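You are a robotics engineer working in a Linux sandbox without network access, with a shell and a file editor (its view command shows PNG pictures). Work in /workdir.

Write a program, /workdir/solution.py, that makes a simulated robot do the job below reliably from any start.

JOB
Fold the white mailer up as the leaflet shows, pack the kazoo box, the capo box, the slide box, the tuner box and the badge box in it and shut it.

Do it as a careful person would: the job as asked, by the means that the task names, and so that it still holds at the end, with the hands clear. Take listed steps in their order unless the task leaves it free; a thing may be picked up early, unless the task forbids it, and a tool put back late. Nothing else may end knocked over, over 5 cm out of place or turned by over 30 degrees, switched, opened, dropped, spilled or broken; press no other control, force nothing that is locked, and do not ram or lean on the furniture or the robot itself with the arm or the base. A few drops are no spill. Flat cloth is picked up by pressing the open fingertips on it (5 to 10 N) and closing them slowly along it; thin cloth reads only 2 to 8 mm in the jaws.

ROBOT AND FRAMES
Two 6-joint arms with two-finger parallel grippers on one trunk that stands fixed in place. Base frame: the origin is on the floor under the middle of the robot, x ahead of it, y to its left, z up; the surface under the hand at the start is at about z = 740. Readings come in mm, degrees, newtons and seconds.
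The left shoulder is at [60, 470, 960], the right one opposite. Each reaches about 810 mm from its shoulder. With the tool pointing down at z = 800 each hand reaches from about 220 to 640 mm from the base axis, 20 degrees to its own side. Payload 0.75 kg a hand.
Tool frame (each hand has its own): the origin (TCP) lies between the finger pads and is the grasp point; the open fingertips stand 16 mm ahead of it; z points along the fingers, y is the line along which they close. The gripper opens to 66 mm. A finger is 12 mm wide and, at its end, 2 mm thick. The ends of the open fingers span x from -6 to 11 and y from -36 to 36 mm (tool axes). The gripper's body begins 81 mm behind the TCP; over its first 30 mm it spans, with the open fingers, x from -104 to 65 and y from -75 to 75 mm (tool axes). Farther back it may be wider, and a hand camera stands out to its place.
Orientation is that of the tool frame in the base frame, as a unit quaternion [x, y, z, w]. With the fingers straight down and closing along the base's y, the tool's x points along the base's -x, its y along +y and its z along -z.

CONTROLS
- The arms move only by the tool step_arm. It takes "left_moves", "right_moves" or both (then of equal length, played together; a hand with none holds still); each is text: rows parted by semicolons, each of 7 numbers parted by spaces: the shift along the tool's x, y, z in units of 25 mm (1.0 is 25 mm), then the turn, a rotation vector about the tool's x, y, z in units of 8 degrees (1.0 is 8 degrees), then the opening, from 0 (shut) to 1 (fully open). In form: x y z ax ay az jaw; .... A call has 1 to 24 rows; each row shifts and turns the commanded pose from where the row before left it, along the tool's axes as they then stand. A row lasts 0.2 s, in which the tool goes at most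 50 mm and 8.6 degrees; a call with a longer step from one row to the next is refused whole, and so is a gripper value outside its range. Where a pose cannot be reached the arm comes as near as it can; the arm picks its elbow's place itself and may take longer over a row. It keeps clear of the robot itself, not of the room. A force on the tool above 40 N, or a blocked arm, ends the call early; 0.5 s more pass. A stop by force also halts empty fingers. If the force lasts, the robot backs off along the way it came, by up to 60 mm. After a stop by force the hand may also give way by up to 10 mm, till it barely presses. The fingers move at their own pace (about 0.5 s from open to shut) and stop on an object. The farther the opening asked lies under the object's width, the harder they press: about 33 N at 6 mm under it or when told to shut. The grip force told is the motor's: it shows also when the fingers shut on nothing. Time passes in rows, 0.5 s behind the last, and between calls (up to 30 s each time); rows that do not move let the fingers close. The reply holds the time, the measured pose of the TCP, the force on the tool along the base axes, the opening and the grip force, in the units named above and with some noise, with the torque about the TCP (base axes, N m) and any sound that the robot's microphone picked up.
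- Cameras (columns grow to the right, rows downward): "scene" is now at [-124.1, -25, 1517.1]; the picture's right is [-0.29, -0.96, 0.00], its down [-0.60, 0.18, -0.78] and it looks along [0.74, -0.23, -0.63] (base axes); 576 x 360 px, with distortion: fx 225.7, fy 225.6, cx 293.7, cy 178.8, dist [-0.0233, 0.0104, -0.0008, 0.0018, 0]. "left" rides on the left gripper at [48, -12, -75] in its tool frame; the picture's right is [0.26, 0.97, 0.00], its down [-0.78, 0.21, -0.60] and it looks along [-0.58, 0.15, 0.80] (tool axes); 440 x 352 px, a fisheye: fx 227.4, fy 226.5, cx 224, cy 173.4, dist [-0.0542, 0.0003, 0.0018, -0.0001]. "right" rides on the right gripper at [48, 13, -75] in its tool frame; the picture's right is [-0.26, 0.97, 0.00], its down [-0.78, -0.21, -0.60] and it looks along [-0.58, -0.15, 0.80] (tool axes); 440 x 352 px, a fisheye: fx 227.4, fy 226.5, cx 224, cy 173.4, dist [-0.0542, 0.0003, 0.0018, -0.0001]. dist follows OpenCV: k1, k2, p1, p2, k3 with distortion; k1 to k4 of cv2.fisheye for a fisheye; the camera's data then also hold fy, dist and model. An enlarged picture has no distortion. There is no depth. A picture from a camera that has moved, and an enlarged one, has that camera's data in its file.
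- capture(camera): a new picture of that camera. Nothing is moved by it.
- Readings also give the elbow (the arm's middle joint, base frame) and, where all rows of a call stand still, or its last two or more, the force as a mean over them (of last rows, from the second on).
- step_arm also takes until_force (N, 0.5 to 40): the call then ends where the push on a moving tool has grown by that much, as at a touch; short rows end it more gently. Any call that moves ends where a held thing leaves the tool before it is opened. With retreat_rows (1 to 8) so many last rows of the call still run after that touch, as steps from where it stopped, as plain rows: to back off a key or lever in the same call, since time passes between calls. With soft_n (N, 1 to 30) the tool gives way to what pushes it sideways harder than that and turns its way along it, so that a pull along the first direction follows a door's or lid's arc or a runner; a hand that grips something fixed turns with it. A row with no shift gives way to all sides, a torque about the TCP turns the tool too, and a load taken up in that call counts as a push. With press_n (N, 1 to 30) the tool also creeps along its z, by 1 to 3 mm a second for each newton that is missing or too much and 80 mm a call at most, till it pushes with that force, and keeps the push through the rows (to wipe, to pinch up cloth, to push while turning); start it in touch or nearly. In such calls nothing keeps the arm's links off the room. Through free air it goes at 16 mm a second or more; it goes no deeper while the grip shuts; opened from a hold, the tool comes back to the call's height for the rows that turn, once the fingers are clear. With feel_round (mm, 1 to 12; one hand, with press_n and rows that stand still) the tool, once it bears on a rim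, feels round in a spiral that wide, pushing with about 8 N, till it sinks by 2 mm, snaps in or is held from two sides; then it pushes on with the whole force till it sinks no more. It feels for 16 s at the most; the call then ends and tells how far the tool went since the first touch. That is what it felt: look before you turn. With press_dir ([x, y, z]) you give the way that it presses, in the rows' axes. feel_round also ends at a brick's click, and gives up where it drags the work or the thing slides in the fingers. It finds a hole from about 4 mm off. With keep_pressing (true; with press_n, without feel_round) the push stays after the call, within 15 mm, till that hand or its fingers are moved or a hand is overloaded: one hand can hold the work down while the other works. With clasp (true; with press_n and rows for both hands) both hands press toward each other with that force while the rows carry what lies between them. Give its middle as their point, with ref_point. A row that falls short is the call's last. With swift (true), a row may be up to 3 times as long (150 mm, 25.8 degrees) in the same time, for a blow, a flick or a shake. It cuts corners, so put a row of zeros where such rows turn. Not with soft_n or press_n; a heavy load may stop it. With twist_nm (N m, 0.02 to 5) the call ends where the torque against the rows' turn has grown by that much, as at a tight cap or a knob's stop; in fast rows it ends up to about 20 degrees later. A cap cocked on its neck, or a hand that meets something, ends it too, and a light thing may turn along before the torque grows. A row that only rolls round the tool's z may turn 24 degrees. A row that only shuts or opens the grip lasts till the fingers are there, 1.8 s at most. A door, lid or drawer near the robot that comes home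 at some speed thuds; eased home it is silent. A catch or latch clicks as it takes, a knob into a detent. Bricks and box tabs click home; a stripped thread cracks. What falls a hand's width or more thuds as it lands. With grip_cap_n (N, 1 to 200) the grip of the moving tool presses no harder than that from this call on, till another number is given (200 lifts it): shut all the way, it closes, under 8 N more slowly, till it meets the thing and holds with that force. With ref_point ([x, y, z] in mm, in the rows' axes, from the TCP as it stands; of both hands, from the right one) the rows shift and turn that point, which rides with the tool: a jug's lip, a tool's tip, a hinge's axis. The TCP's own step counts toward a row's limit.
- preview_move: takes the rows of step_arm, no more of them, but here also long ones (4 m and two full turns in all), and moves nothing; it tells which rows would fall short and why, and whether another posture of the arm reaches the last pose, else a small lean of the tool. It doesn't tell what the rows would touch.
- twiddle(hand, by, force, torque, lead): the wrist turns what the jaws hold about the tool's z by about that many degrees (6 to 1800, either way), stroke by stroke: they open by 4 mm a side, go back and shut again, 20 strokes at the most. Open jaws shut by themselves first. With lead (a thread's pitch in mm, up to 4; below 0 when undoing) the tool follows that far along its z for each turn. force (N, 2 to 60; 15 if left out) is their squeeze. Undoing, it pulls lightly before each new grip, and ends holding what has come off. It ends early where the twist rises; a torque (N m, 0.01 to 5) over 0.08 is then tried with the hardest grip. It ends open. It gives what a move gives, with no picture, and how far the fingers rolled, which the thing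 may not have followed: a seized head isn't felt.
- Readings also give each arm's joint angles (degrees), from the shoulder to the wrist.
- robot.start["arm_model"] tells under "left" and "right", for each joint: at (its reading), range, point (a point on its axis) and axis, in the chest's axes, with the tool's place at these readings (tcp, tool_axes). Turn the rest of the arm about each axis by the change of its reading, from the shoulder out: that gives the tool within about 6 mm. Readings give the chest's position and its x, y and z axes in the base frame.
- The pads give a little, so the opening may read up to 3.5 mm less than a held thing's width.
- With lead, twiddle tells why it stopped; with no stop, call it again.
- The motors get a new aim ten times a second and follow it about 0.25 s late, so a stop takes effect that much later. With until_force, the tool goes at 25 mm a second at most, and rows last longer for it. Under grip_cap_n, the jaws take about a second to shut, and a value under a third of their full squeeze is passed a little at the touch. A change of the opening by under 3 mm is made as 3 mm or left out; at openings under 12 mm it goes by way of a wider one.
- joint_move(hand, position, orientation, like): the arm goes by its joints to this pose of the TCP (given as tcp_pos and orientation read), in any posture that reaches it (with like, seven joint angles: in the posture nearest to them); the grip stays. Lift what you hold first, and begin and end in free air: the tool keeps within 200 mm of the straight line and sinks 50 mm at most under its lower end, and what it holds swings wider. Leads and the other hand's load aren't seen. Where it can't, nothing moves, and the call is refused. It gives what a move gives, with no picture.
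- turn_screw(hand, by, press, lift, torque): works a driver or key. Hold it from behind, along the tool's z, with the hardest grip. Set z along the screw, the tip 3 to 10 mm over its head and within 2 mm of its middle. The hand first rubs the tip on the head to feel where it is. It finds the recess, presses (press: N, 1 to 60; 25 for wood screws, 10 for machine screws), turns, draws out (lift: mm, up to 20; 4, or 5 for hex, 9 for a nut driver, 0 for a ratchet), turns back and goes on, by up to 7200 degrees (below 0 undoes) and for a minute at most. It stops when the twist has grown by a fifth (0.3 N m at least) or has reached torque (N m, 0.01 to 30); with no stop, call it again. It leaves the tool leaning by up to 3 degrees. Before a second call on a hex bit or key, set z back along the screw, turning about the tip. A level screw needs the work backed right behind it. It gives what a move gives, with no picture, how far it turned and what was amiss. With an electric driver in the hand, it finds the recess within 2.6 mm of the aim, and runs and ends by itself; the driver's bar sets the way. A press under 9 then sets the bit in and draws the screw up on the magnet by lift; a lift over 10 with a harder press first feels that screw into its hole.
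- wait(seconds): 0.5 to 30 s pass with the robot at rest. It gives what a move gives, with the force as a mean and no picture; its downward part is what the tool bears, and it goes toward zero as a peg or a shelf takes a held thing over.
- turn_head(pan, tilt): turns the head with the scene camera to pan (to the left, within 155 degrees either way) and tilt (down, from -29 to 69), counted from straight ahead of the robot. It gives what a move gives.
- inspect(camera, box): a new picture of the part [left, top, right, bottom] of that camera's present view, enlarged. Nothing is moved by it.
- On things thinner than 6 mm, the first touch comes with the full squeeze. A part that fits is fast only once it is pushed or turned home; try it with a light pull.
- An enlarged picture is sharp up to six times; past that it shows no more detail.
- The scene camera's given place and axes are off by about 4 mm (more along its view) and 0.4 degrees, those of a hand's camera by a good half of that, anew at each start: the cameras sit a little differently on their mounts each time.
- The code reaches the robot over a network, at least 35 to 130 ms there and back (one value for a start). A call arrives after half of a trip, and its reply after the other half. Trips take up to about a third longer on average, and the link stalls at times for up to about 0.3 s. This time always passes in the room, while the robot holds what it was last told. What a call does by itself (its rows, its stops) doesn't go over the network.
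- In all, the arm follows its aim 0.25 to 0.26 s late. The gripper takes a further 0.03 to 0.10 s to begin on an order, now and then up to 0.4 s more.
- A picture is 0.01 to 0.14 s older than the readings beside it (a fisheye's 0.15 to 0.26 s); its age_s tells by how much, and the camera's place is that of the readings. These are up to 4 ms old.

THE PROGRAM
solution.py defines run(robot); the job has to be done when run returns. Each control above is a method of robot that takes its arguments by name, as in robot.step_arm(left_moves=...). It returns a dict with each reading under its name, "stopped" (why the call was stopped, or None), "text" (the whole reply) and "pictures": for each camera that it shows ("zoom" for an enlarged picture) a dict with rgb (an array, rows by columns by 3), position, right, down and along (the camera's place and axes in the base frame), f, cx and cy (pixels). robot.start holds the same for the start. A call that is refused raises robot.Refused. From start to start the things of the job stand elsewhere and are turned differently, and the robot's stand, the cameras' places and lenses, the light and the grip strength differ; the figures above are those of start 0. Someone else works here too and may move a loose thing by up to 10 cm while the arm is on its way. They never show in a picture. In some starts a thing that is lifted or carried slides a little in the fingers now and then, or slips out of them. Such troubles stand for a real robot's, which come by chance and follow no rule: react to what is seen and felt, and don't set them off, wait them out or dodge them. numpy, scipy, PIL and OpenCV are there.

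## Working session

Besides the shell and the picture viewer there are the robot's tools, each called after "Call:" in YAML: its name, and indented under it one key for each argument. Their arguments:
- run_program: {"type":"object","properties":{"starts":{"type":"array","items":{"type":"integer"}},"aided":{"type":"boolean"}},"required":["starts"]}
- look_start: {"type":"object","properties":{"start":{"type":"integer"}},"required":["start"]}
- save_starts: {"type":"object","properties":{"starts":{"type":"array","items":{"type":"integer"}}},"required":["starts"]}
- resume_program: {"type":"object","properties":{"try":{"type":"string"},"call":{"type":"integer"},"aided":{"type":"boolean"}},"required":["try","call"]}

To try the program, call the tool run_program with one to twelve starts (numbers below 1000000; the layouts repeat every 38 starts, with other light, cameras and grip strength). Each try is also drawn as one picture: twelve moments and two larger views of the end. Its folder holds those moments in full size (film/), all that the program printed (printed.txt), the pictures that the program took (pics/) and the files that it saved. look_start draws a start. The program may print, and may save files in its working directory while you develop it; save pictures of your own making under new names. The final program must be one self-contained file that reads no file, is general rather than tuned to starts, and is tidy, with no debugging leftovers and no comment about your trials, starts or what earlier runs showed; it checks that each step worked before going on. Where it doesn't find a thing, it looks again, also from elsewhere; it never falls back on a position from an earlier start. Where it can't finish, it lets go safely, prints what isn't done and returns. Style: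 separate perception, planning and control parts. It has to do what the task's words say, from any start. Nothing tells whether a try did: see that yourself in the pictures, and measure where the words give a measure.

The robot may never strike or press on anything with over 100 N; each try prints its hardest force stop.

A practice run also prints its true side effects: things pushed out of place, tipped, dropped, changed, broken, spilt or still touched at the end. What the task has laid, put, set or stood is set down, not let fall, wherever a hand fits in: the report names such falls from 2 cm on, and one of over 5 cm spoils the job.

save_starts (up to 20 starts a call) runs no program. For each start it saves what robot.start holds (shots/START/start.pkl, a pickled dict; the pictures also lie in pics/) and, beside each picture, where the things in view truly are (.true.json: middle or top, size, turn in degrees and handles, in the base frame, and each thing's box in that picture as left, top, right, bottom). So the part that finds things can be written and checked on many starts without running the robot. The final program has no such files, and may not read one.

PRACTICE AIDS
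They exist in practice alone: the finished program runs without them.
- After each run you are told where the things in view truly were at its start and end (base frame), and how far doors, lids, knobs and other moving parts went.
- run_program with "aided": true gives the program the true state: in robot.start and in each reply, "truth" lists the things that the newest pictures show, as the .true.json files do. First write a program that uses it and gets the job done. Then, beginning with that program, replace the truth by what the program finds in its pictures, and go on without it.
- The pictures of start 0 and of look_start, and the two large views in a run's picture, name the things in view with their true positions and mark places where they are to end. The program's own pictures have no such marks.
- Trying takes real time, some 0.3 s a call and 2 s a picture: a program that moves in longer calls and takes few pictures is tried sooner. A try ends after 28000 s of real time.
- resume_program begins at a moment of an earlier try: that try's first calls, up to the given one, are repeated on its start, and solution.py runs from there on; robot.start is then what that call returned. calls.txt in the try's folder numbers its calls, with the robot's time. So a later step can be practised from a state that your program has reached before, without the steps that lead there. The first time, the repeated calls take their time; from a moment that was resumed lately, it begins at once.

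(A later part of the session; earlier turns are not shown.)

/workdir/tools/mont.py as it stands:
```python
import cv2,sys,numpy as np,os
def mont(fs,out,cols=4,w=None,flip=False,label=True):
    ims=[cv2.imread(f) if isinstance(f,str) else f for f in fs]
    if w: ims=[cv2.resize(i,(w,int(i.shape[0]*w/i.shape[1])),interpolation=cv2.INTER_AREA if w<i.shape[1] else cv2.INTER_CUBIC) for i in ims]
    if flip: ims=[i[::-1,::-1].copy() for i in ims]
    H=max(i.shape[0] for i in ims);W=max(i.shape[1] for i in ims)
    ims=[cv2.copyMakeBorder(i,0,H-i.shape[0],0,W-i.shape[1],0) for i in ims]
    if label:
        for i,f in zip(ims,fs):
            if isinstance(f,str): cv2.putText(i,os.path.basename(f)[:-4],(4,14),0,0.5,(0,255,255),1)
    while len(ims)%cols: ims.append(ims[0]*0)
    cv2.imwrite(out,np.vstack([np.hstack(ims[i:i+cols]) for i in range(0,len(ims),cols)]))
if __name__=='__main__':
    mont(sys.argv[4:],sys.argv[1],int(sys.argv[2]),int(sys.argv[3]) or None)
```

View /workdir/view/a.png

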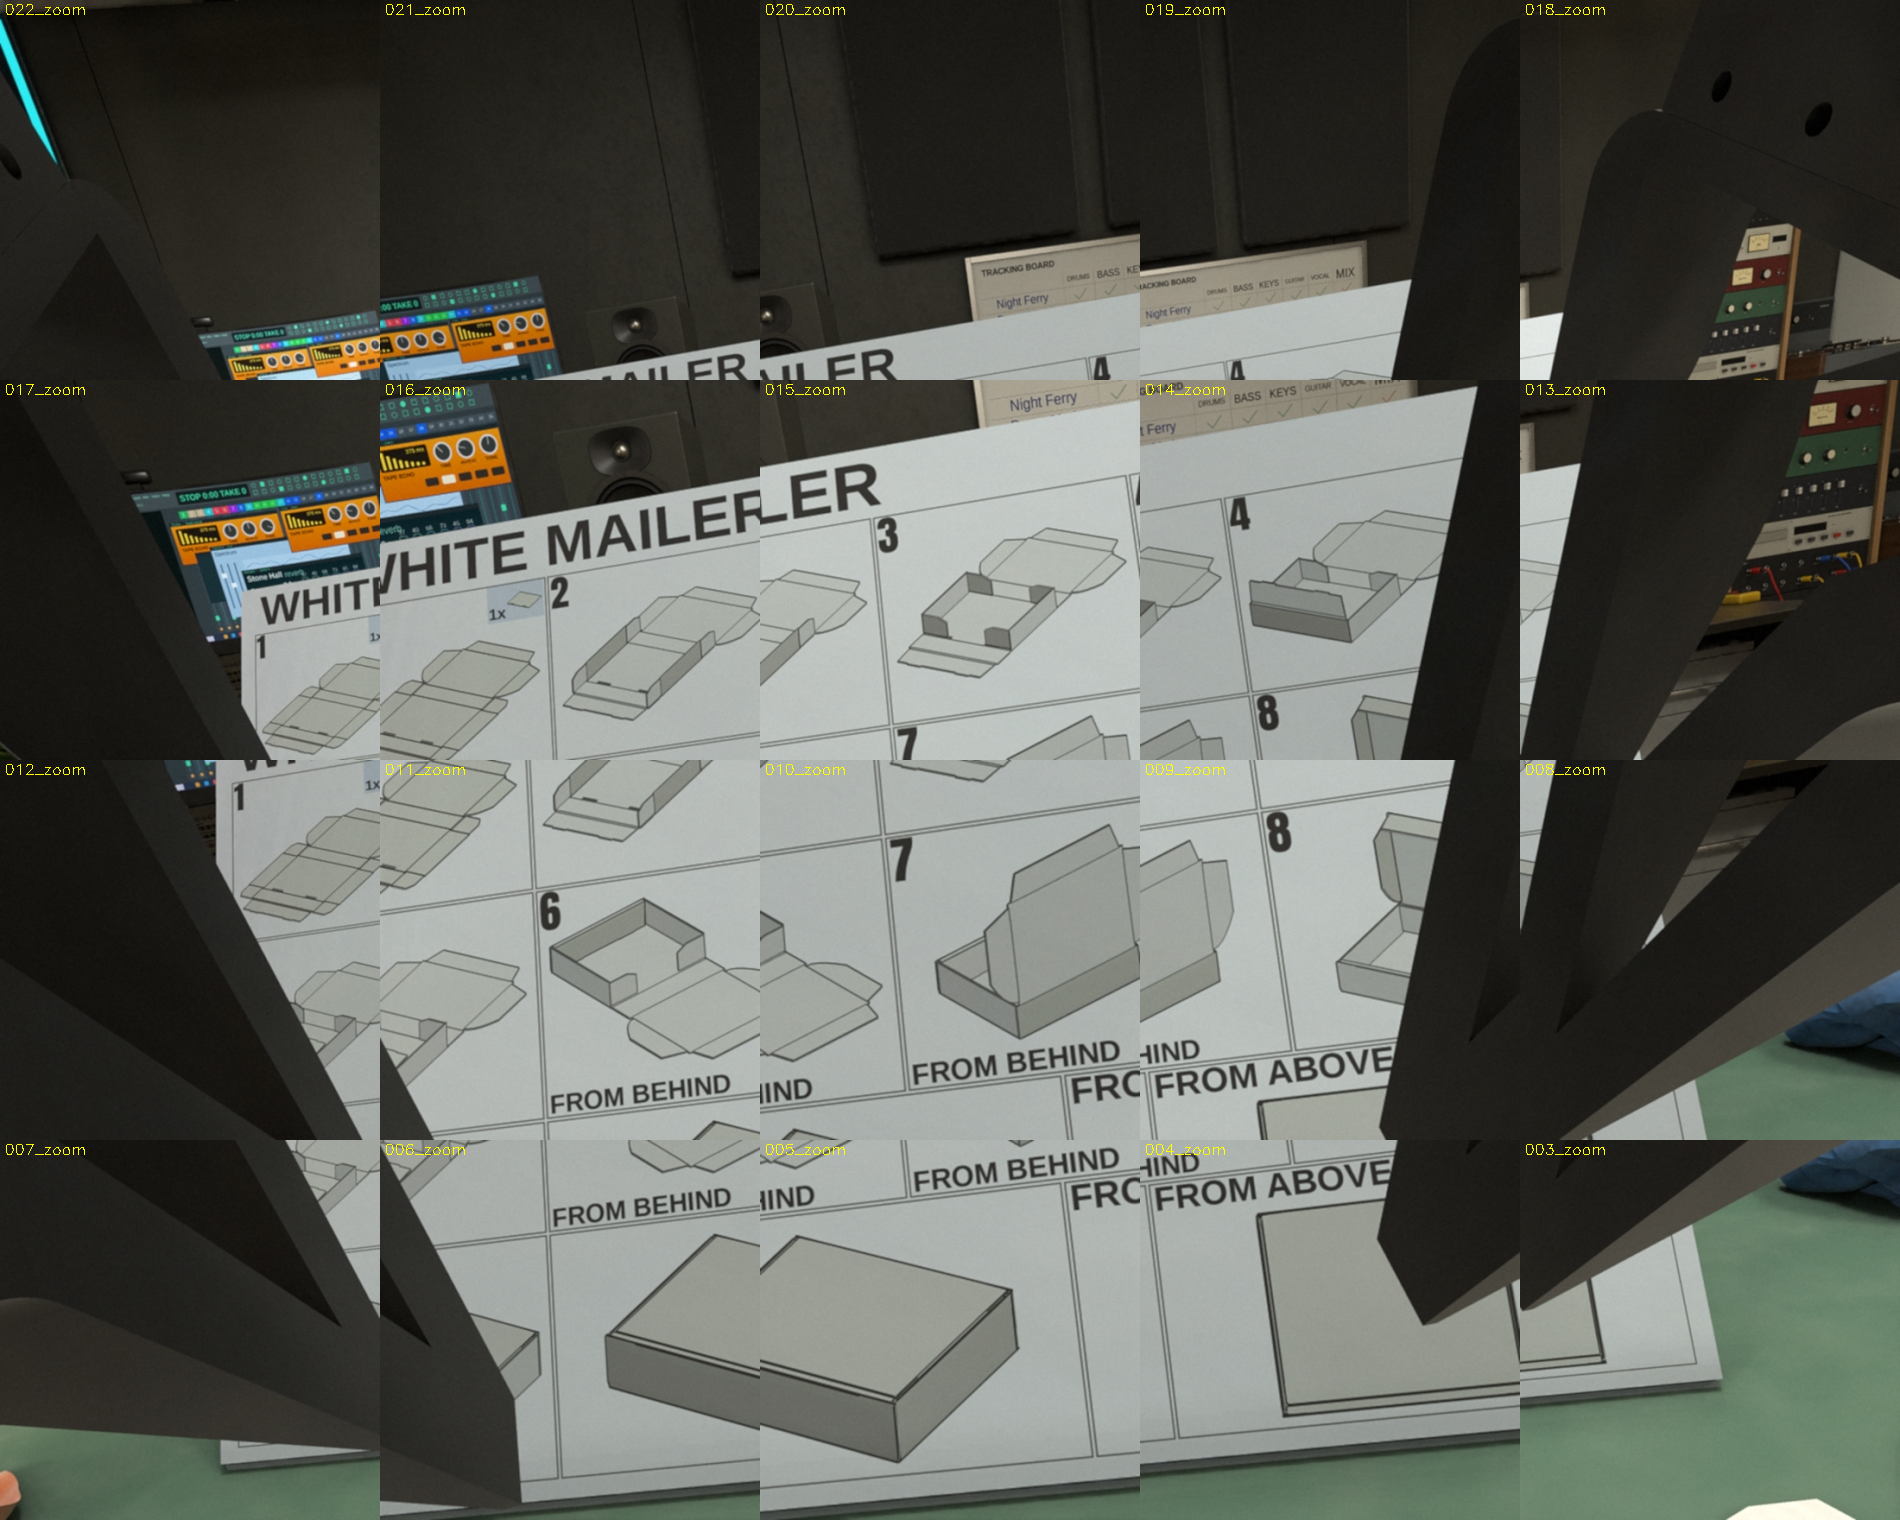

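View /workdir/runs/005_start0/pics/002_right.png

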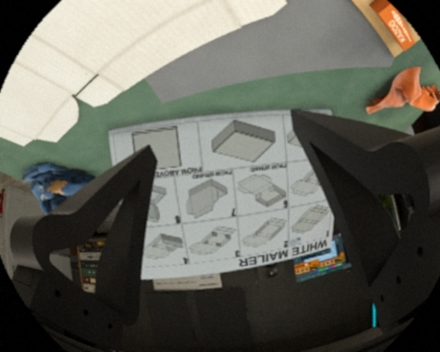

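```bash
cd /workdir; cat > solution.py <<'E'
import numpy as np, pickle, cv2, os
from scipy.spatial.transform import Rotation as Rot
def pose(r,h): return np.array(r[h+'_tcp_pos']), Rot.from_quat(r[h+'_orientation'])
def rows(p0,R0,p1,R1,n,jaw):
    out=[]; rv=(R0.inv()*R1).as_rotvec()/n; R=R0
    for i in range(n):
        d=R.inv().apply((p1-p0)/n)/25
        out.append(' '.join('%.5f'%v for v in [*d,*np.degrees(rv)/8,jaw])); R=R*Rot.from_rotvec(rv)
    return ';'.join(out)
def run(robot):
    print(os.getcwd(), os.path.exists('/workdir/tools/geo.py'))
    r=robot.start
    p,R=pose(r,'right'); D=Rot.from_quat([0,1,0,0])
    def show(r,p,R):
        q,Q=pose(r,'right'); print(r['t'],np.round(p),'err',np.round(q-p,1),np.round(np.degrees((Q*R.inv()).as_rotvec()),1),r['right_contact_force'],r['stopped'])
    p1=np.array([150,-560,1100.])
    pl,Rl=pose(r,'left')
    r=robot.step_arm(right_moves=rows(p,R,p1,D,12,1),left_moves=rows(pl,Rl,np.array([300,300,1050.]),D,12,1)); p,R=p1,D; show(r,p,R)
    robot.turn_head(pan=-25,tilt=45)
    robot.inspect(camera='scene',box=[200,130,380,250])
    for v in (150,195):
        for u in (215,285):
            robot.inspect(camera='scene',box=[u,v,u+96,v+60])
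    for p1 in ([400,-300,950],[400,-300,850],[400,-300,850],[400,-300,851],[400,-300,853],[400,-300,856],[400,-300,860],[403,-300,860],[406,-300,860],[410,-300,860],[410,-297,860],[410,-294,860],[410,-290,860],[500,-300,860],[600,-300,860],[500,-300,860],[500,-200,860],[500,-300,860],[500,-400,860],[500,-300,860],[500,-300,950],[500,-300,860],[500,-300,800],[500,-300,860]):
        p1=np.array(p1,float)
        n=max(1,int(np.linalg.norm(p1-p)/30)+1)
        r=robot.step_arm(right_moves=rows(p,R,p1,D,n,1)); p=p1; show(r,p,R)
    r=robot.wait(seconds=2); show(r,p,R)
    print(r['text'])
    print(robot.preview_move(right_moves='0 0 -4 0 0 0 1;-20 0 0 0 0 0 1')['text'])
E
```

```text
(no output)
```

Call:
run_program:
  starts: [0]

```text
start 0: the program ran to its end; ended at 36 s after 33 calls; force stops 0; side effects: none; picture: runs/006_start0/film.png
truly, at the start (base frame, mm): white mailer middle [492.0, -301.0, 741.0], turned -165.0 degrees; kazoo box middle [610.0, 35.0, 760.0], turned -129.0 degrees; white mailer inside top [492.0, -303.0, 743.0], turned -165.0 degrees; capo box middle [556.0, 84.0, 759.0], turned -136.0 degrees; slide box middle [501.0, 133.0, 761.0], turned -127.0 degrees; tuner box middle [473.0, 217.0, 760.0], turned -135.0 degrees; badge box middle [414.0, 151.0, 758.0], turned -128.0 degrees; white mailer right front ear middle [333.0, -222.0, 741.0], turned to -0.0 degrees (shut 90.0, open 0.0); white mailer inner wall middle [446.0, -130.0, 741.0], turned to -0.0 degrees (shut 90.0, open 0.0); white mailer wall top middle [453.0, -158.0, 741.0], turned to -0.0 degrees (shut 90.0, open 0.0); white mailer front wall middle [461.0, -187.0, 741.0], turned to -0.0 degrees (shut 90.0, open 0.0); order board middle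 [522.0, 114.0, 744.0], turned -132.0 degrees; white mailer right side middle [363.0, -335.0, 741.0], turned to 0.0 degrees (shut 90.0, open 0.0); white mailer left front ear middle [590.0, -153.0, 741.0], turned to -0.0 degrees (shut 90.0, open 0.0); white mailer right back ear middle [393.0, -449.0, 741.0], turned to 0.0 degrees (shut 90.0, open 0.0); white mailer left side middle [620.0, -267.0, 741.0], turned to 0.0 degrees (shut 90.0, open 0.0)
truly, at the end (base frame, mm): white mailer middle [492.0, -301.0, 741.0], turned -165.0 degrees; kazoo box middle [610.0, 35.0, 760.0], turned -129.0 degrees; white mailer inside top [492.0, -303.0, 743.0], turned -165.0 degrees; capo box middle [556.0, 84.0, 759.0], turned -136.0 degrees; slide box middle [501.0, 133.0, 761.0], turned -127.0 degrees; tuner box middle [473.0, 217.0, 760.0], turned -135.0 degrees; badge box middle [414.0, 151.0, 758.0], turned -128.0 degrees; white mailer front wall middle [461.0, -187.0, 741.0], turned to -0.0 degrees (shut 90.0, open 0.0); white mailer back wall middle [522.0, -415.0, 741.0], turned to -0.0 degrees (shut 90.0, open 0.0); white mailer left side middle [620.0, -267.0, 741.0], turned to 0.0 degrees (shut 90.0, open 0.0); white mailer right side middle [363.0, -335.0, 741.0], turned to 0.0 degrees (shut 90.0, open 0.0); white mailer wall top middle [453.0, -158.0, 741.0], turned to -0.0 degrees (shut 90.0, open 0.0); white mailer left front ear middle [590.0, -153.0, 741.0], turned to -0.0 degrees (shut 90.0, open 0.0); white mailer left back ear middle [650.0, -381.0, 741.0], turned to 0.0 degrees (shut 90.0, open 0.0); white mailer inner wall middle [446.0, -130.0, 741.0], turned to -0.0 degrees (shut 90.0, open 0.0); white mailer right front ear middle [333.0, -222.0, 741.0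], turned to -0.0 degrees (shut 90.0, open 0.0)
truly, parts that move: white mailer right front ear turns from 90 (shut) to 0 (open) degrees: -0 at the start, -0 to -0 on the way, -0 at the end; white mailer inner wall turns from 90 (shut) to 0 (open) degrees: -0 at the start, -0 to -0 on the way, -0 at the end; white mailer wall top turns from 90 (shut) to 0 (open) degrees: -0 at the start, -0 to -0 on the way, -0 at the end; white mailer front wall turns from 90 (shut) to 0 (open) degrees: -0 at the start, -0 to -0 on the way, -0 at the end; white mailer right side turns from 90 (shut) to 0 (open) degrees: 0 at the start, 0 to 0 on the way, 0 at the end; white mailer left front ear turns from 90 (shut) to 0 (open) degrees: -0 at the start, -0 to -0 on the way, -0 at the end; white mailer right back ear turns from 90 (shut) to 0 (open) degrees: 0 at the start, 0 to 0 on the way, 0 at the end; white mailer left side turns from 90 (shut) to 0 (open) degrees: 0 at the start, 0 to 0 on the way, 0 at the end
2.3  1.4 -2.3] [ 0.3  0.5 -0.2] [-5.2, -2.3, -2.5] None
14.8 [ 406. -300.  860.] err [-1.8  1.7  0.2] [ 0.5  0.1 -0.2] [-6.8, -3.7, -1.3] None
15.6 [ 410. -300.  860.] err [-1.7  2.   1.8] [ 0.5 -0.1 -0.2] [-8.3, -3.2, -0.5] None
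16.4 [ 410. -297.  860.] err [-0.5  0.6  1.8] [ 0.5 -0.1 -0.1] [-7.0, -4.6, -1.3] None
17.2 [ 410. -294.  860.] err [-0.7  0.9  1.7] [ 0.5 -0.1 -0.1] [-7.7, -4.5, -0.7] None
18.0 [ 410. -290.  860.] err [-0.2  0.1  1.9] [ 0.5 -0.1  0. ] [-8.4, -4.7, -0.1] None
19.3 [ 500. -300.  860.] err [-2.2  3.   1.4] [ 0.5  0.  -0.1] [-10.4, -2.4, -0.7] None
20.7 [ 600. -300.  860.] err [-0.3  2.9  1.4] [ 0.5  0.2 -0.2] [-15.1, -5.5, -1.5] None
22.3 [ 500. -300.  860.] err [  0.7   1.2 -11.4] [-0.1  1.6  0. ] [10.5, 4.7, -1.4] None
23.7 [ 500. -200.  860.] err [-0.4  0.3  3.5] [ 0.5  0.1 -0.1] [-10.7, -6.6, -1.5] None
25.1 [ 500. -300.  860.] err [ -1.8   3.7 -10.6] [-0.2  1.5 -0.1] [11.4, 4.1, -2.4] None
26.5 [ 500. -400.  860.] err [ -0.9   3.5 -10.3] [0.3 1.6 0. ] [11.4, 1.6, -2.1] None
27.9 [ 500. -300.  860.] err [-0.4  0.3  2.5] [ 0.6  0.1 -0.1] [-11.0, -3.7, 0.4] None
29.2 [ 500. -300.  950.] err [ -1.2   0.6 -16. ] [-0.1  1.9  0. ] [-1.1, 0.3, -5.5] None
30.6 [ 500. -300.  860.] err [2.8 2.2 6.8] [ 0.7 -0.3 -0.1] [2.9, 1.6, 2.6] None
31.8 [ 500. -300.  800.] err [4.2 3.4 5.8] [ 0.7 -0.3 -0.1] [3.3, 1.2, 3.1] None
33.0 [ 500. -300.  860.] err [ -3.9   0.5 -16.1] [-0.2  1.9 -0.1] [-2.0, -1.0, -4.6] None
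35.6 [ 500. -300.  860.] err [ -3.    0.8 -14.7] [-0.1  1.8  0. ] [-0.1, -0.6, -4.5] None
t: 35.6
left_tcp_pos: [300.2, 300.2, 1048.3]
left_orientation: [0.0, 1.0, -0.002, -0.002]
left_contact_force: [1.5, -1.4, -0.5]
left_mean force: [1.84, -1.67, -0.26]
left_ft_torque: [0.03, -0.05, 0.03]
left_opening: 66.0
left_finger_force: 0.1
left_joint angles: [35.1, -12.2, 0.0, 105.6, 0.3, 86.7, 35.0]
left_elbow: [56.2, 472.9, 1265.9]
right_tcp_pos: [497.0, -299.2, 845.3]
right_orientation: [0.0, 1.0, -0.001, -0.016]
right_contact_force: [-0.1, -0.6, -4.5]
right_mean force: [-1.31, -0.61, -4.86]
right_ft_torque: [0.11, -0.18, -0.04]
right_opening: 66.0
right_finger_force: 0.1
right_joint angles: [21.1, 31.9, 0.0, 85.6, 0.6, 64.3, 20.9]
right_elbow: [255.2, -395.0, 1182.9]
chest position: [0.0, -0.0, 960.1]
chest axes: [[1.0, 0.0, 0.0], [0.0, 1.0, 0.0], [0.0, 0.0, 1.0]]
head pan, tilt: [-25.0, 44.9]
right hand would fall short: row 2 (row 2: the arm is stretched; short by 396.0 mm and 0.0 degrees; no clear posture reaches the last pose from here)
```

```bash
cd /workdir; head -14 runs/006_start0/printed.txt; ls runs/006_start0/pics; cat runs/006_start0/pics/004_zoom.json; python3 tools/mont.py view/a.png 3 0 runs/006_start0/pics/*zoom.png
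```

```text
/workdir/runs/006_start0 True
3.0 [ 150. -560. 1100.] err [-2.   1.3 -5.2] [ 0.8 -0.6  0.2] [-3.1, 2.0, -5.9] None
7.9 [ 400. -300.  950.] err [-3.3 -1.3  1.9] [ 0.5  0.5 -0.1] [-6.8, -3.5, -1.3] None
9.3 [ 400. -300.  850.] err [3.1 3.2 7.5] [ 0.7 -0.5 -0.1] [2.5, -0.4, 3.6] None
10.1 [ 400. -300.  850.] err [3.1 3.3 6.8] [ 0.7 -0.5 -0.1] [2.6, 0.3, 2.7] None
10.9 [ 400. -300.  851.] err [2.9 3.2 5.6] [ 0.7 -0.5 -0.1] [0.6, 0.1, 3.1] None
11.7 [ 400. -300.  853.] err [2.8 3.2 3.4] [ 0.7 -0.5 -0.1] [1.2, 0.3, 2.1] None
12.5 [ 400. -300.  856.] err [1.6 2.6 0.1] [ 0.5 -0.1 -0.1] [-1.1, -0.9, -0.8] None
13.2 [ 400. -300.  860.] err [-0.6  1.7 -3.8] [ 0.2  0.6 -0.1] [-0.4, 0.2, -2.9] None
14.0 [ 403. -300.  860.] err [-2.3  1.4 -2.3] [ 0.3  0.5 -0.2] [-5.2, -2.3, -2.5] None
14.8 [ 406. -300.  860.] err [-1.8  1.7  0.2] [ 0.5  0.1 -0.2] [-6.8, -3.7, -1.3] None
15.6 [ 410. -300.  860.] err [-1.7  2.   1.8] [ 0.5 -0.1 -0.2] [-8.3, -3.2, -0.5] None
16.4 [ 410. -297.  860.] err [-0.5  0.6  1.8] [ 0.5 -0.1 -0.1] [-7.0, -4.6, -1.3] None
17.2 [ 410. -294.  860.] err [-0.7  0.9  1.7] [ 0.5 -0.1 -0.1] [-7.7, -4.5, -0.7] None
000_left.json
000_left.png
000_right.json
000_right.png
000_scene.json
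000_scene.png
003_zoom.json
003_zoom.png
004_zoom.json
004_zoom.png
005_zoom.json
005_zoom.png
006_zoom.json
006_zoom.png
007_zoom.json
007_zoom.png
{"position": [-132.5, -34.8, 1508.3], "right": [-0.4229, -0.9062, 0.0], "down": [-0.6393, 0.2984, -0.7087], "along": [0.6422, -0.2997, -0.7056], "f": 1342.0, "cx": 471.8, "cy": 171.9, "age_s": 0.02}
```

View /workdir/view/a.png

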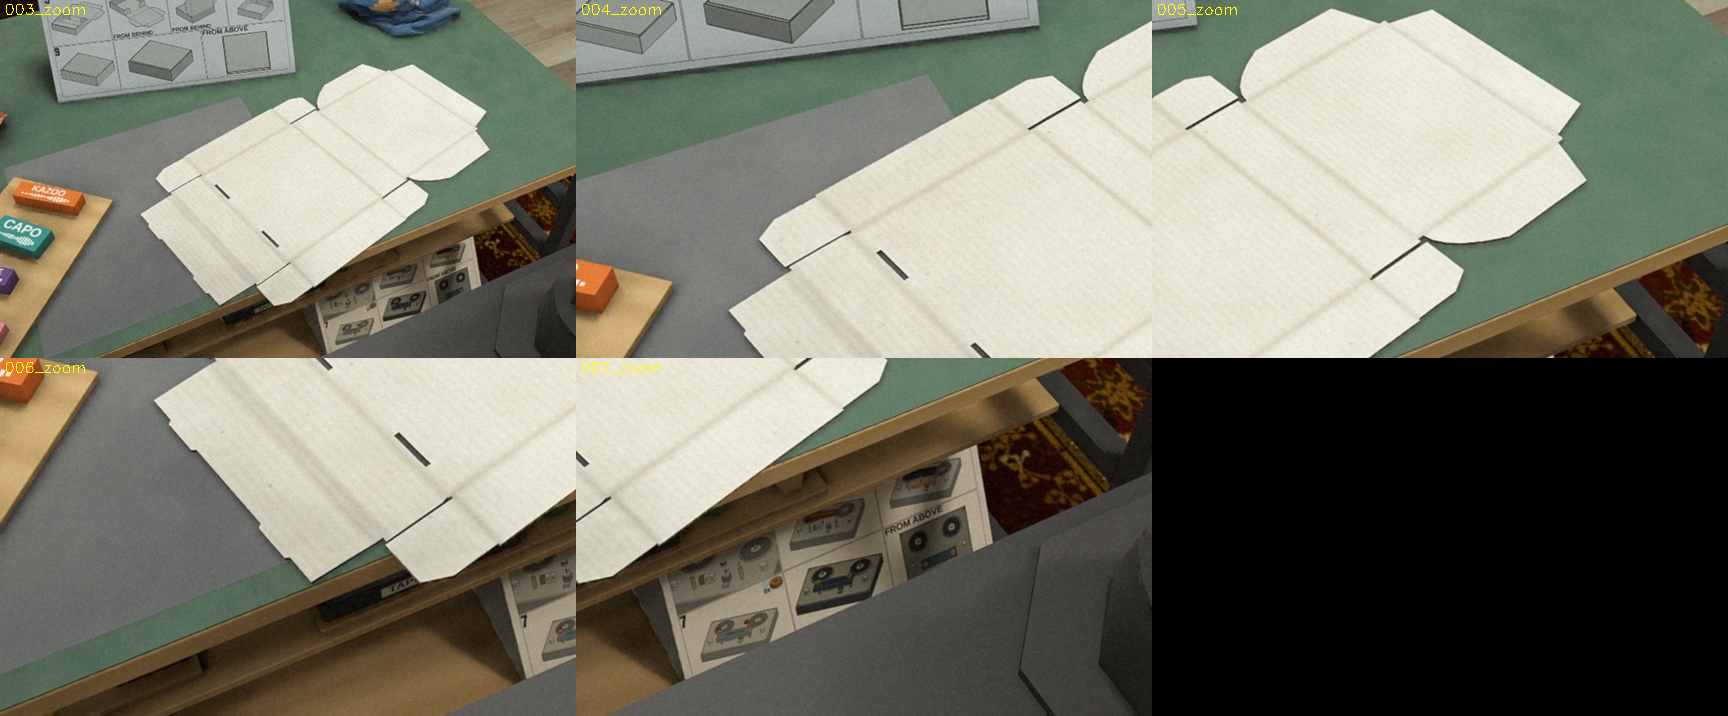

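```bash
cd /workdir; cat > tools/rect.py <<'E'
import cv2,json,numpy as np,glob
C=np.array([492,-301,0.]); y=np.radians(-165)
R=np.array([[np.cos(y),-np.sin(y),0],[np.sin(y),np.cos(y),0],[0,0,1]])
S=3
xs=np.arange(-180,180,1/S); ys=np.arange(-230,390,1/S)
Y,X=np.meshgrid(ys,xs)
P=np.stack([X,Y,np.full_like(X,743)],-1)@R.T+C
acc=np.zeros(X.shape+(3,)); w=np.zeros(X.shape)
for f in sorted(glob.glob('runs/006_start0/pics/*zoom.png'))[1:]:
    p=json.load(open(f[:-4]+'.json')); im=cv2.imread(f)
    d=P-np.array(p['position']); z=d@np.array(p['along'])
    u=p['f']*(d@np.array(p['right']))/z+p['cx']; v=p['f']*(d@np.array(p['down']))/z+p['cy']
    m=(u>1)&(u<im.shape[1]-2)&(v>1)&(v<im.shape[0]-2)
    r=cv2.remap(im,u.astype('f4'),v.astype('f4'),cv2.INTER_CUBIC)
    acc+=r*m[...,None]; w+=m
im=(acc/np.maximum(w,1)[...,None]).astype('u1')
cv2.imwrite('view/rect_raw.png',im)
for t in range(-220,390,20):
    cv2.putText(im,str(t),(int((t+230)*S)-10,12),0,0.4,(0,255,255),1); cv2.line(im,(int((t+230)*S),14),(int((t+230)*S),24),(0,255,255))
for t in range(-160,180,20):
    cv2.putText(im,str(t),(0,int((t+180)*S)+4),0,0.4,(0,255,255),1); cv2.line(im,(36,int((t+180)*S)),(46,int((t+180)*S)),(0,255,255))
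cv2.imwrite('view/a.png',im)
g=cv2.imread('view/rect_raw.png').min(2)
m=(g>150).astype('u1')
cs,_=cv2.findContours(m,cv2.RETR_EXTERNAL,cv2.CHAIN_APPROX_NONE)
c=max(cs,key=cv2.contourArea); a=cv2.approxPolyDP(c,2.5,True)[:,0]
print([(round(p[1]/S-180,1),round(p[0]/S-230,1)) for p in a.tolist()])
E
python3 tools/rect.py
```

```text
[(-95.0, -196.0), (-71.7, -195.7), (-68.3, -199.0), (-38.0, -198.7), (-35.3, -195.7), (45.3, -195.3), (48.0, -198.3), (62.7, -198.7), (78.3, -198.3), (80.7, -195.3), (104.3, -195.3), (107.3, -139.3), (108.0, -138.3), (111.7, -138.7), (111.0, -82.3), (112.7, -81.7), (114.0, -82.7), (114.3, -141.0), (151.0, -140.7), (161.0, -121.0), (161.0, -82.0), (162.7, -81.7), (162.3, 96.0), (160.3, 98.0), (160.3, 136.7), (149.7, 157.0), (113.0, 156.7), (113.3, 97.0), (111.7, 96.0), (109.7, 99.7), (109.3, 151.3), (108.7, 153.3), (105.7, 154.3), (106.7, 160.0), (114.0, 161.7), (121.0, 166.3), (132.0, 178.0), (141.7, 193.7), (149.3, 209.7), (149.0, 303.3), (105.7, 320.7), (105.0, 327.0), (100.0, 327.7), (98.7, 329.3), (88.0, 371.0), (86.7, 372.7), (-82.0, 371.3), (-83.7, 370.0), (-93.7, 327.0), (-99.7, 325.3), (-99.7, 319.3), (-143.7, 301.0), (-143.3, 207.7), (-134.0, 189.0), (-124.7, 175.0), (-116.7, 166.3), (-106.3, 159.7), (-99.0, 158.3), (-98.0, 152.7), (-102.7, 151.3), (-102.0, 97.3), (-103.3, 94.7), (-105.7, 96.0), (-106.7, 155.0), (-143.3, 155.0), (-153.3, 135.0), (-152.7, 95.7), (-154.7, 94.3), (-155.0, -4.0), (-154.0, -82.0), (-151.7, -83.7), (-152.3, -121.7), (-142.0, -141.7), (-105.3, -141.7), (-105.0, -83.7), (-103.7, -82.3), (-101.3, -83.7), (-103.0, -101.0), (-102.3, -139.0), (-98.0, -140.0)]
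```

View /workdir/view/a.png

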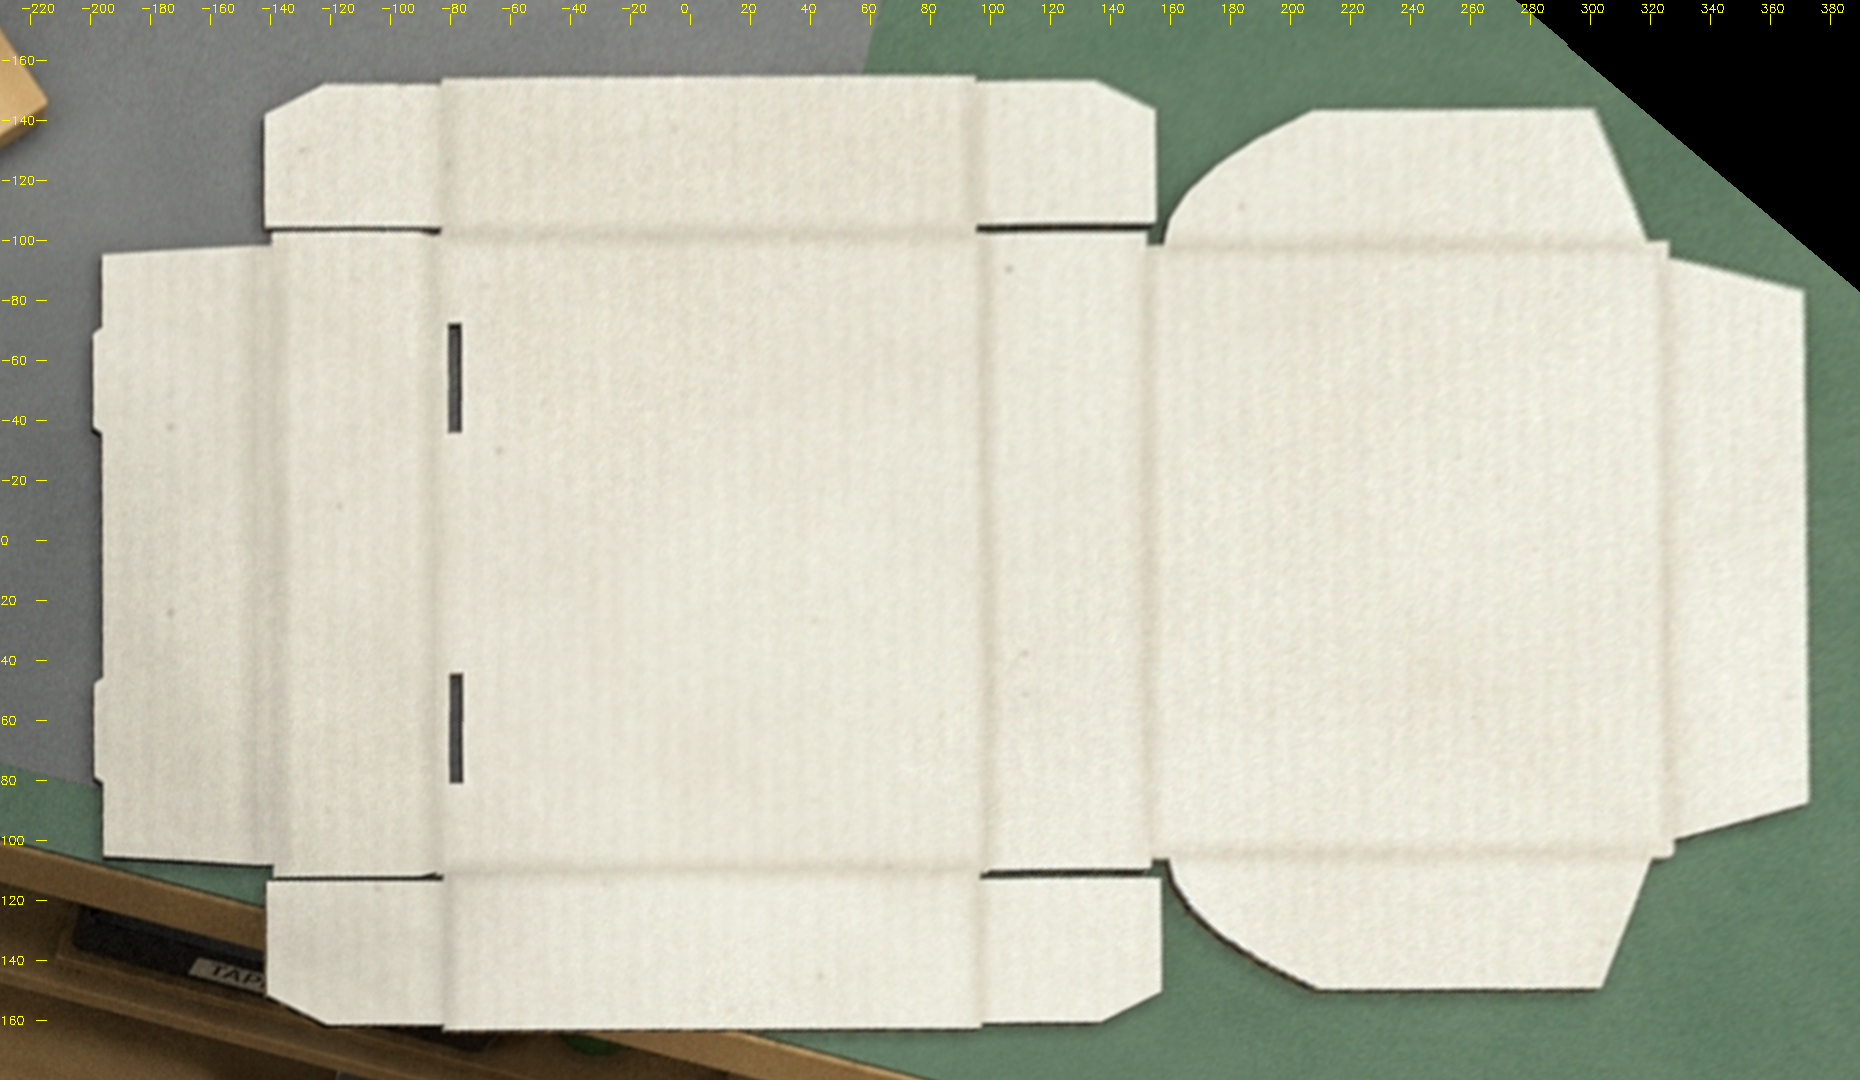

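```bash
mkdir -p /workdir/dev; cd /workdir/dev; cat > base.py <<'E'
import numpy as np, cv2
from scipy.spatial.transform import Rotation as Rot

def rx(a):
    c,s=np.cos(np.radians(a)),np.sin(np.radians(a)); return np.array([[1,0,0],[0,c,-s],[0,s,c]])
def ry(a):
    c,s=np.cos(np.radians(a)),np.sin(np.radians(a)); return np.array([[c,0,s],[0,1,0],[-s,0,c]])
def rz(a):
    c,s=np.cos(np.radians(a)),np.sin(np.radians(a)); return np.array([[c,-s,0],[s,c,0],[0,0,1]])
def rv(v): return Rot.from_rotvec(np.asarray(v,float),degrees=True).as_matrix()
def vr(R): return Rot.from_matrix(R).as_rotvec(degrees=True)
def H(R=None,p=(0,0,0)):
    T=np.eye(4); T[:3,3]=p
    if R is not None: T[:3,:3]=R
    return T
def inv(T): return H(T[:3,:3].T,-T[:3,:3].T@T[:3,3])
def tf(T,P): return np.asarray(P,float)@T[:3,:3].T+T[:3,3]
def unit(v): v=np.asarray(v,float); return v/np.linalg.norm(v)
def wrap(a): return (a+180)%360-180
DOWN=np.diag([-1.,1,-1])
SGN={'left':-1,'right':1}
LO=np.array([-175,-104,2,-175,-105,-175.]); HI=np.array([175,70,178,175,126,175.])
def shoulder(h): return np.array([60,-470.*SGN[h],960])
def links(h,q):
    s=SGN[h]; R1=rz(s*q[0]); R2=R1@ry(q[1]); e=shoulder(h)+R2@[60,0,300]
    R3=R2@ry(q[2]); w=e+R3@[0,0,300]; R4=R3@rz(s*q[3]); R5=R4@ry(q[4]); R6=R5@rz(s*q[5])
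    return e,w,(R1,R2,R3,R4,R5,R6)
def fk(h,q):
    e,w,R=links(h,q); return H(R[5],w+R[5]@[0,0,200])
def jac(h,q):
    e,w,R=links(h,q); s=SGN[h]; p=w+R[5]@[0,0,200]
    ax=np.array([[0,0,s],R[0][:,1],R[0][:,1],s*R[2][:,2],R[3][:,1],s*R[5][:,2]])
    pt=np.array([shoulder(h),shoulder(h),e,w,w,w])
    return np.vstack([np.cross(ax,p-pt).T,ax.T])
def ik(h,T,like=None,flip=None):
    s=SGN[h]; w=T[:3,3]-T[:3,2]*200-shoulder(h); L=np.hypot(60,300); d=np.linalg.norm(w)
    c=(d*d-L*L-9e4)/(600*L)
    if abs(c)>1: return None
    b=np.arccos(c); a=np.arctan2(np.hypot(w[0],w[1]),w[2])-np.arctan2(300*np.sin(b),L+300*c); k=np.degrees(np.arctan2(60,300))
    q1=np.degrees(np.arctan2(w[1],w[0])); q2=np.degrees(a)-k; q3=np.degrees(b)+k
    M=(rz(q1)@ry(q2+q3)).T@T[:3,:3]
    q5=np.degrees(np.arccos(np.clip(M[2,2],-1,1))); q4=np.degrees(np.arctan2(M[1,2],M[0,2])); q6=np.degrees(np.arctan2(M[2,1],-M[2,0]))
    A=np.array([s*q1,q2,q3,s*q4,q5,s*q6]); B=np.array([s*q1,q2,q3,wrap(s*q4+180),-q5,wrap(s*q6+180)])
    if like is None: return B if flip else A
    for X in (A,B): X[[3,5]]=like[[3,5]]+wrap(X[[3,5]]-like[[3,5]])
    return A if np.abs(A-like).sum()<=np.abs(B-like).sum() else B
def joints(r,h): return np.delete(np.array(r[h+'_joint angles'],float),2)
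def reading(r,h): return H(Rot.from_quat(r[h+'_orientation']).as_matrix(),r[h+'_tcp_pos'])

def cam_pose(p):
    U,_,V=np.linalg.svd(np.array([p['right'],p['down'],p['along']]).T); return H(U@V,p['position'])
def lens(p,X):
    x,y,z=X[...,0],X[...,1],X[...,2]; m=p.get('model')
    if m=='fisheye':
        r=np.hypot(x,y)+1e-9; t=np.arctan2(r,z); k=p['dist']; t2=t*t
        s=t*(1+t2*(k[0]+t2*(k[1]+t2*(k[2]+t2*k[3]))))/r; a,b=x*s,y*s
    else:
        z=np.maximum(z,1e-3); a,b=x/z,y/z
        if m=='radial':
            k=p['dist']; r2=a*a+b*b; s=1+r2*(k[0]+r2*(k[1]+r2*k[4]))
            a,b=a*s+2*k[2]*a*b+k[3]*(r2+2*a*a),b*s+k[2]*(r2+2*b*b)+2*k[3]*a*b
    return np.stack([p['f']*a+p['cx'],p.get('fy',p['f'])*b+p['cy']],-1)
def project(p,P,T=None): return lens(p,tf(inv(cam_pose(p) if T is None else T),P))
def sample(im,uv):
    sh=uv.shape[:-1]; u=uv.reshape(-1,2).astype('f4'); n=len(u); pad=-n%1000
    u=np.vstack([u,np.zeros((pad,2),'f4')]).reshape(-1,1000,2)
    o=cv2.remap(im,u,None,cv2.INTER_LINEAR,borderMode=cv2.BORDER_REPLICATE)
    return o.reshape((-1,)+im.shape[2:])[:n].reshape(sh+im.shape[2:])
def lerp(A,B,t): return H(A[:3,:3]@rv(vr(A[:3,:3].T@B[:3,:3])*t),A[:3,3]+(B[:3,3]-A[:3,3])*t)
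HALF=[(0,-202.5),(40.3,-202.5),(43,-205.5),(73.3,-205.5),(76.2,-202.5),(99.7,-202.5),(102.8,-146),(107,-146),(109.7,-147.8),(146.5,-147.8),(156.8,-128),(156.8,-88.7),(158.8,-88.7),(158.8,88.7),(156.8,88.7),(156.8,128),(146.5,147.8),(109.7,147.8),(106,145.5),(102.5,145.5),(102.5,151.5),(110,153.5),(118,159),(128,169),(138,184),(146,201),(146,294.5),(102.5,312),(102.5,318.5),(96.3,319.5),(85,363.5),(0,363.5)]
OUT=np.array(HALF+[(-x,y) for x,y in HALF[-2:0:-1]],float)
E
cat > arm0.py <<'E'
from base import *
class Rig:
    def __init__(s,robot,cmd=None):
        s.robot=robot; s.r=robot.start
        s.cmd=cmd or {h:reading(s.r,h) for h in SGN}; s.jaw={h:1. for h in SGN}
    def rows(s,h,poses,jaws):
        out=[]; A=s.cmd[h]
        for B,j in zip(poses,jaws):
            D=inv(A)@B; out.append(' '.join('%.5f'%v for v in [*D[:3,3]/25,*vr(D[:3,:3])/8,j])); A=B
        return ';'.join(out)
    def go(s,h,B,jaw=None,v=30,w=7,hold=0,**k):
        A=s.cmd[h]; D=inv(A)@B
        n=int(max(np.linalg.norm(D[:3,3])/v,np.linalg.norm(vr(D[:3,:3]))/w))+1
        return s.path(h,[lerp(A,B,(i+1)/n) for i in range(n)]+[B]*hold,jaw,**k)
    def path(s,h,P,jaw=None,**k):
        if jaw is not None: s.jaw[h]=jaw
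        for i in range(0,len(P),24):
            p=P[i:i+24]
            s.r=s.robot.step_arm(**{h+'_moves':s.rows(h,p,[s.jaw[h]]*len(p))},**k); s.cmd[h]=p[-1]
            if s.r['stopped']: print('STOP',s.r['stopped']); s.cmd[h]=reading(s.r,h); break
        return s.r
E
cd ..; python3 - <<'E'
import sys,pickle; sys.path.insert(0,'dev')
from base import *
for s in range(6):
    d=pickle.load(open(f'shots/{s}/start.pkl','rb'))
    for h in SGN:
        q=np.delete(d['arm_model'][h]['at'],2); D=inv(fk(h,q))@reading(d,h)
        C=inv(reading(d,h))@cam_pose(d['pictures'][h])
        print(s,h,np.round(D[:3,3],1),np.round(vr(D[:3,:3]),2),np.round(ik(h,reading(d,h))-q,2),np.round(C[:3,3],1),np.round(vr(C[:3,:3]),1),d['pictures'][h]['f'])
E
cat > solution.py <<'E'
import sys,pickle; sys.path.insert(0,'/workdir/dev')
from arm0 import *
def run(robot):
    g=Rig(robot); rng=np.random.default_rng(1); log=[]
    m=[t for t in robot.start['truth'] if t['name']=='white mailer'][0]
    C=np.array(m['centre'])
    g.go('left',H(DOWN,[300,300,1050]))
    for h in ('right','left'):
        n=0
        while n<(36 if h=='right' else 24):
            az=rng.uniform(0,360); t=rng.uniform(0,50)
            R=rv([t*np.cos(az),t*np.sin(az),0])@rz(rng.uniform(-100,100))@DOWN
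            p=C+[rng.uniform(-130,100),rng.uniform(-150,250),rng.uniform(70,220)]
            T=H(R,p); q=ik(h,T)
            if q is None or (q<LO+10).any() or (q>HI-10).any() or q[4]<20 or q[2]<30 or abs(q[3])>100: continue
            cam=tf(T,[48,0,-75]); al=R@[-.58,0,.8]
            if al@unit(C-cam)<0.8: continue
            if tf(T,[[-104,75,-81],[-104,-75,-81],[65,75,-81],[65,-75,-81],[0,0,-200]])[:,0].max()>C[0]+200: continue
            n+=1
            r=g.go(h,T,hold=2,v=45,w=8.4)
            pic=robot.capture(camera=h)['pictures'][h]
            log.append((h,T,{k:v for k,v in r.items() if k not in('pictures','truth')},pic))
        g.go(h,H(DOWN,[250,-350*SGN[h],1050]))
    pickle.dump((m,log),open('cal.pkl','wb'))
E
```

```text
0 left [ 0.1  0.2 -0.6] [-0.01 -0.02 -0.04] [ 0.   -0.05 -0.04 -0.02  0.08  0.05] [ 47.5 -13.6 -74. ] [-31.1 -24.   72.5] 227.4
0 right [ 0.3 -0.5 -0.4] [ 0.02 -0.01  0.09] [-0.01 -0.1   0.07 -0.02  0.05  0.09] [ 48.6  13.7 -75.6] [-25.7 -33.4 100.8] 227.4
1 left [ 0.3  0.1 -0.5] [ 0.06 -0.08  0.02] [ 0.02 -0.13  0.1  -0.01 -0.07 -0.  ] [ 47.3 -11.8 -74.2] [-31.2 -24.   72.4] 227.4
1 right [ 0.3 -0.6 -0.6] [-0.01 -0.02  0.  ] [ 0.   -0.14  0.11 -0.02  0.01  0.  ] [ 47.1  11.9 -75. ] [-25.7 -33.5 100.8] 227.4
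2 left [ 0.1  0.  -0.2] [-0.   -0.11 -0.08] [ 0.05 -0.07  0.06 -0.09 -0.06  0.13] [ 46.6 -11.8 -74.3] [-31.2 -24.   72.4] 227.4
2 right [ 0.2 -0.4 -0.4] [-0.06 -0.05  0.11] [-0.04 -0.14  0.13  0.02 -0.06  0.06] [ 48.4  11.6 -75.2] [-25.8 -33.4 100.7] 227.4
3 left [-0.1 -0.  -0.3] [ 0.05 -0.06 -0.05] [-0.   -0.04  0.   -0.02 -0.03  0.05] [ 48.5 -12.  -74.4] [-31.1 -24.1  72.5] 227.4
3 right [ 0.3 -0.4 -0.4] [-0.01 -0.07  0.09] [ 0.02 -0.13  0.13 -0.05 -0.04  0.12] [ 46.4  12.2 -75.3] [-25.6 -33.5 100.8] 227.4
4 left [ 0.1  0.3 -0.3] [ 0.04 -0.07 -0.04] [-0.02 -0.12  0.11 -0.02 -0.06  0.02] [ 47.8 -13.8 -74.3] [-31.2 -24.   72.4] 227.4
4 right [ 0.2 -0.5 -0.3] [-0.08 -0.16  0.07] [ 0.01 -0.21  0.24 -0.07 -0.18  0.09] [ 48.   13.8 -75.5] [-25.6 -33.4 100.8] 227.4
5 left [ 0.4  0.2 -0.1] [-0.08 -0.11  0.  ] [ 0.08 -0.11  0.13 -0.13 -0.05  0.09] [ 48.3 -12.3 -74.7] [-31.  -24.   72.3] 227.4
5 right [ 0.2 -0.3 -0.4] [ 0.02 -0.05 -0.  ] [ 0.02 -0.1   0.08 -0.06  0.    0.01] [ 46.8  12.6 -75.5] [-25.6 -33.4 100.8] 227.4
```

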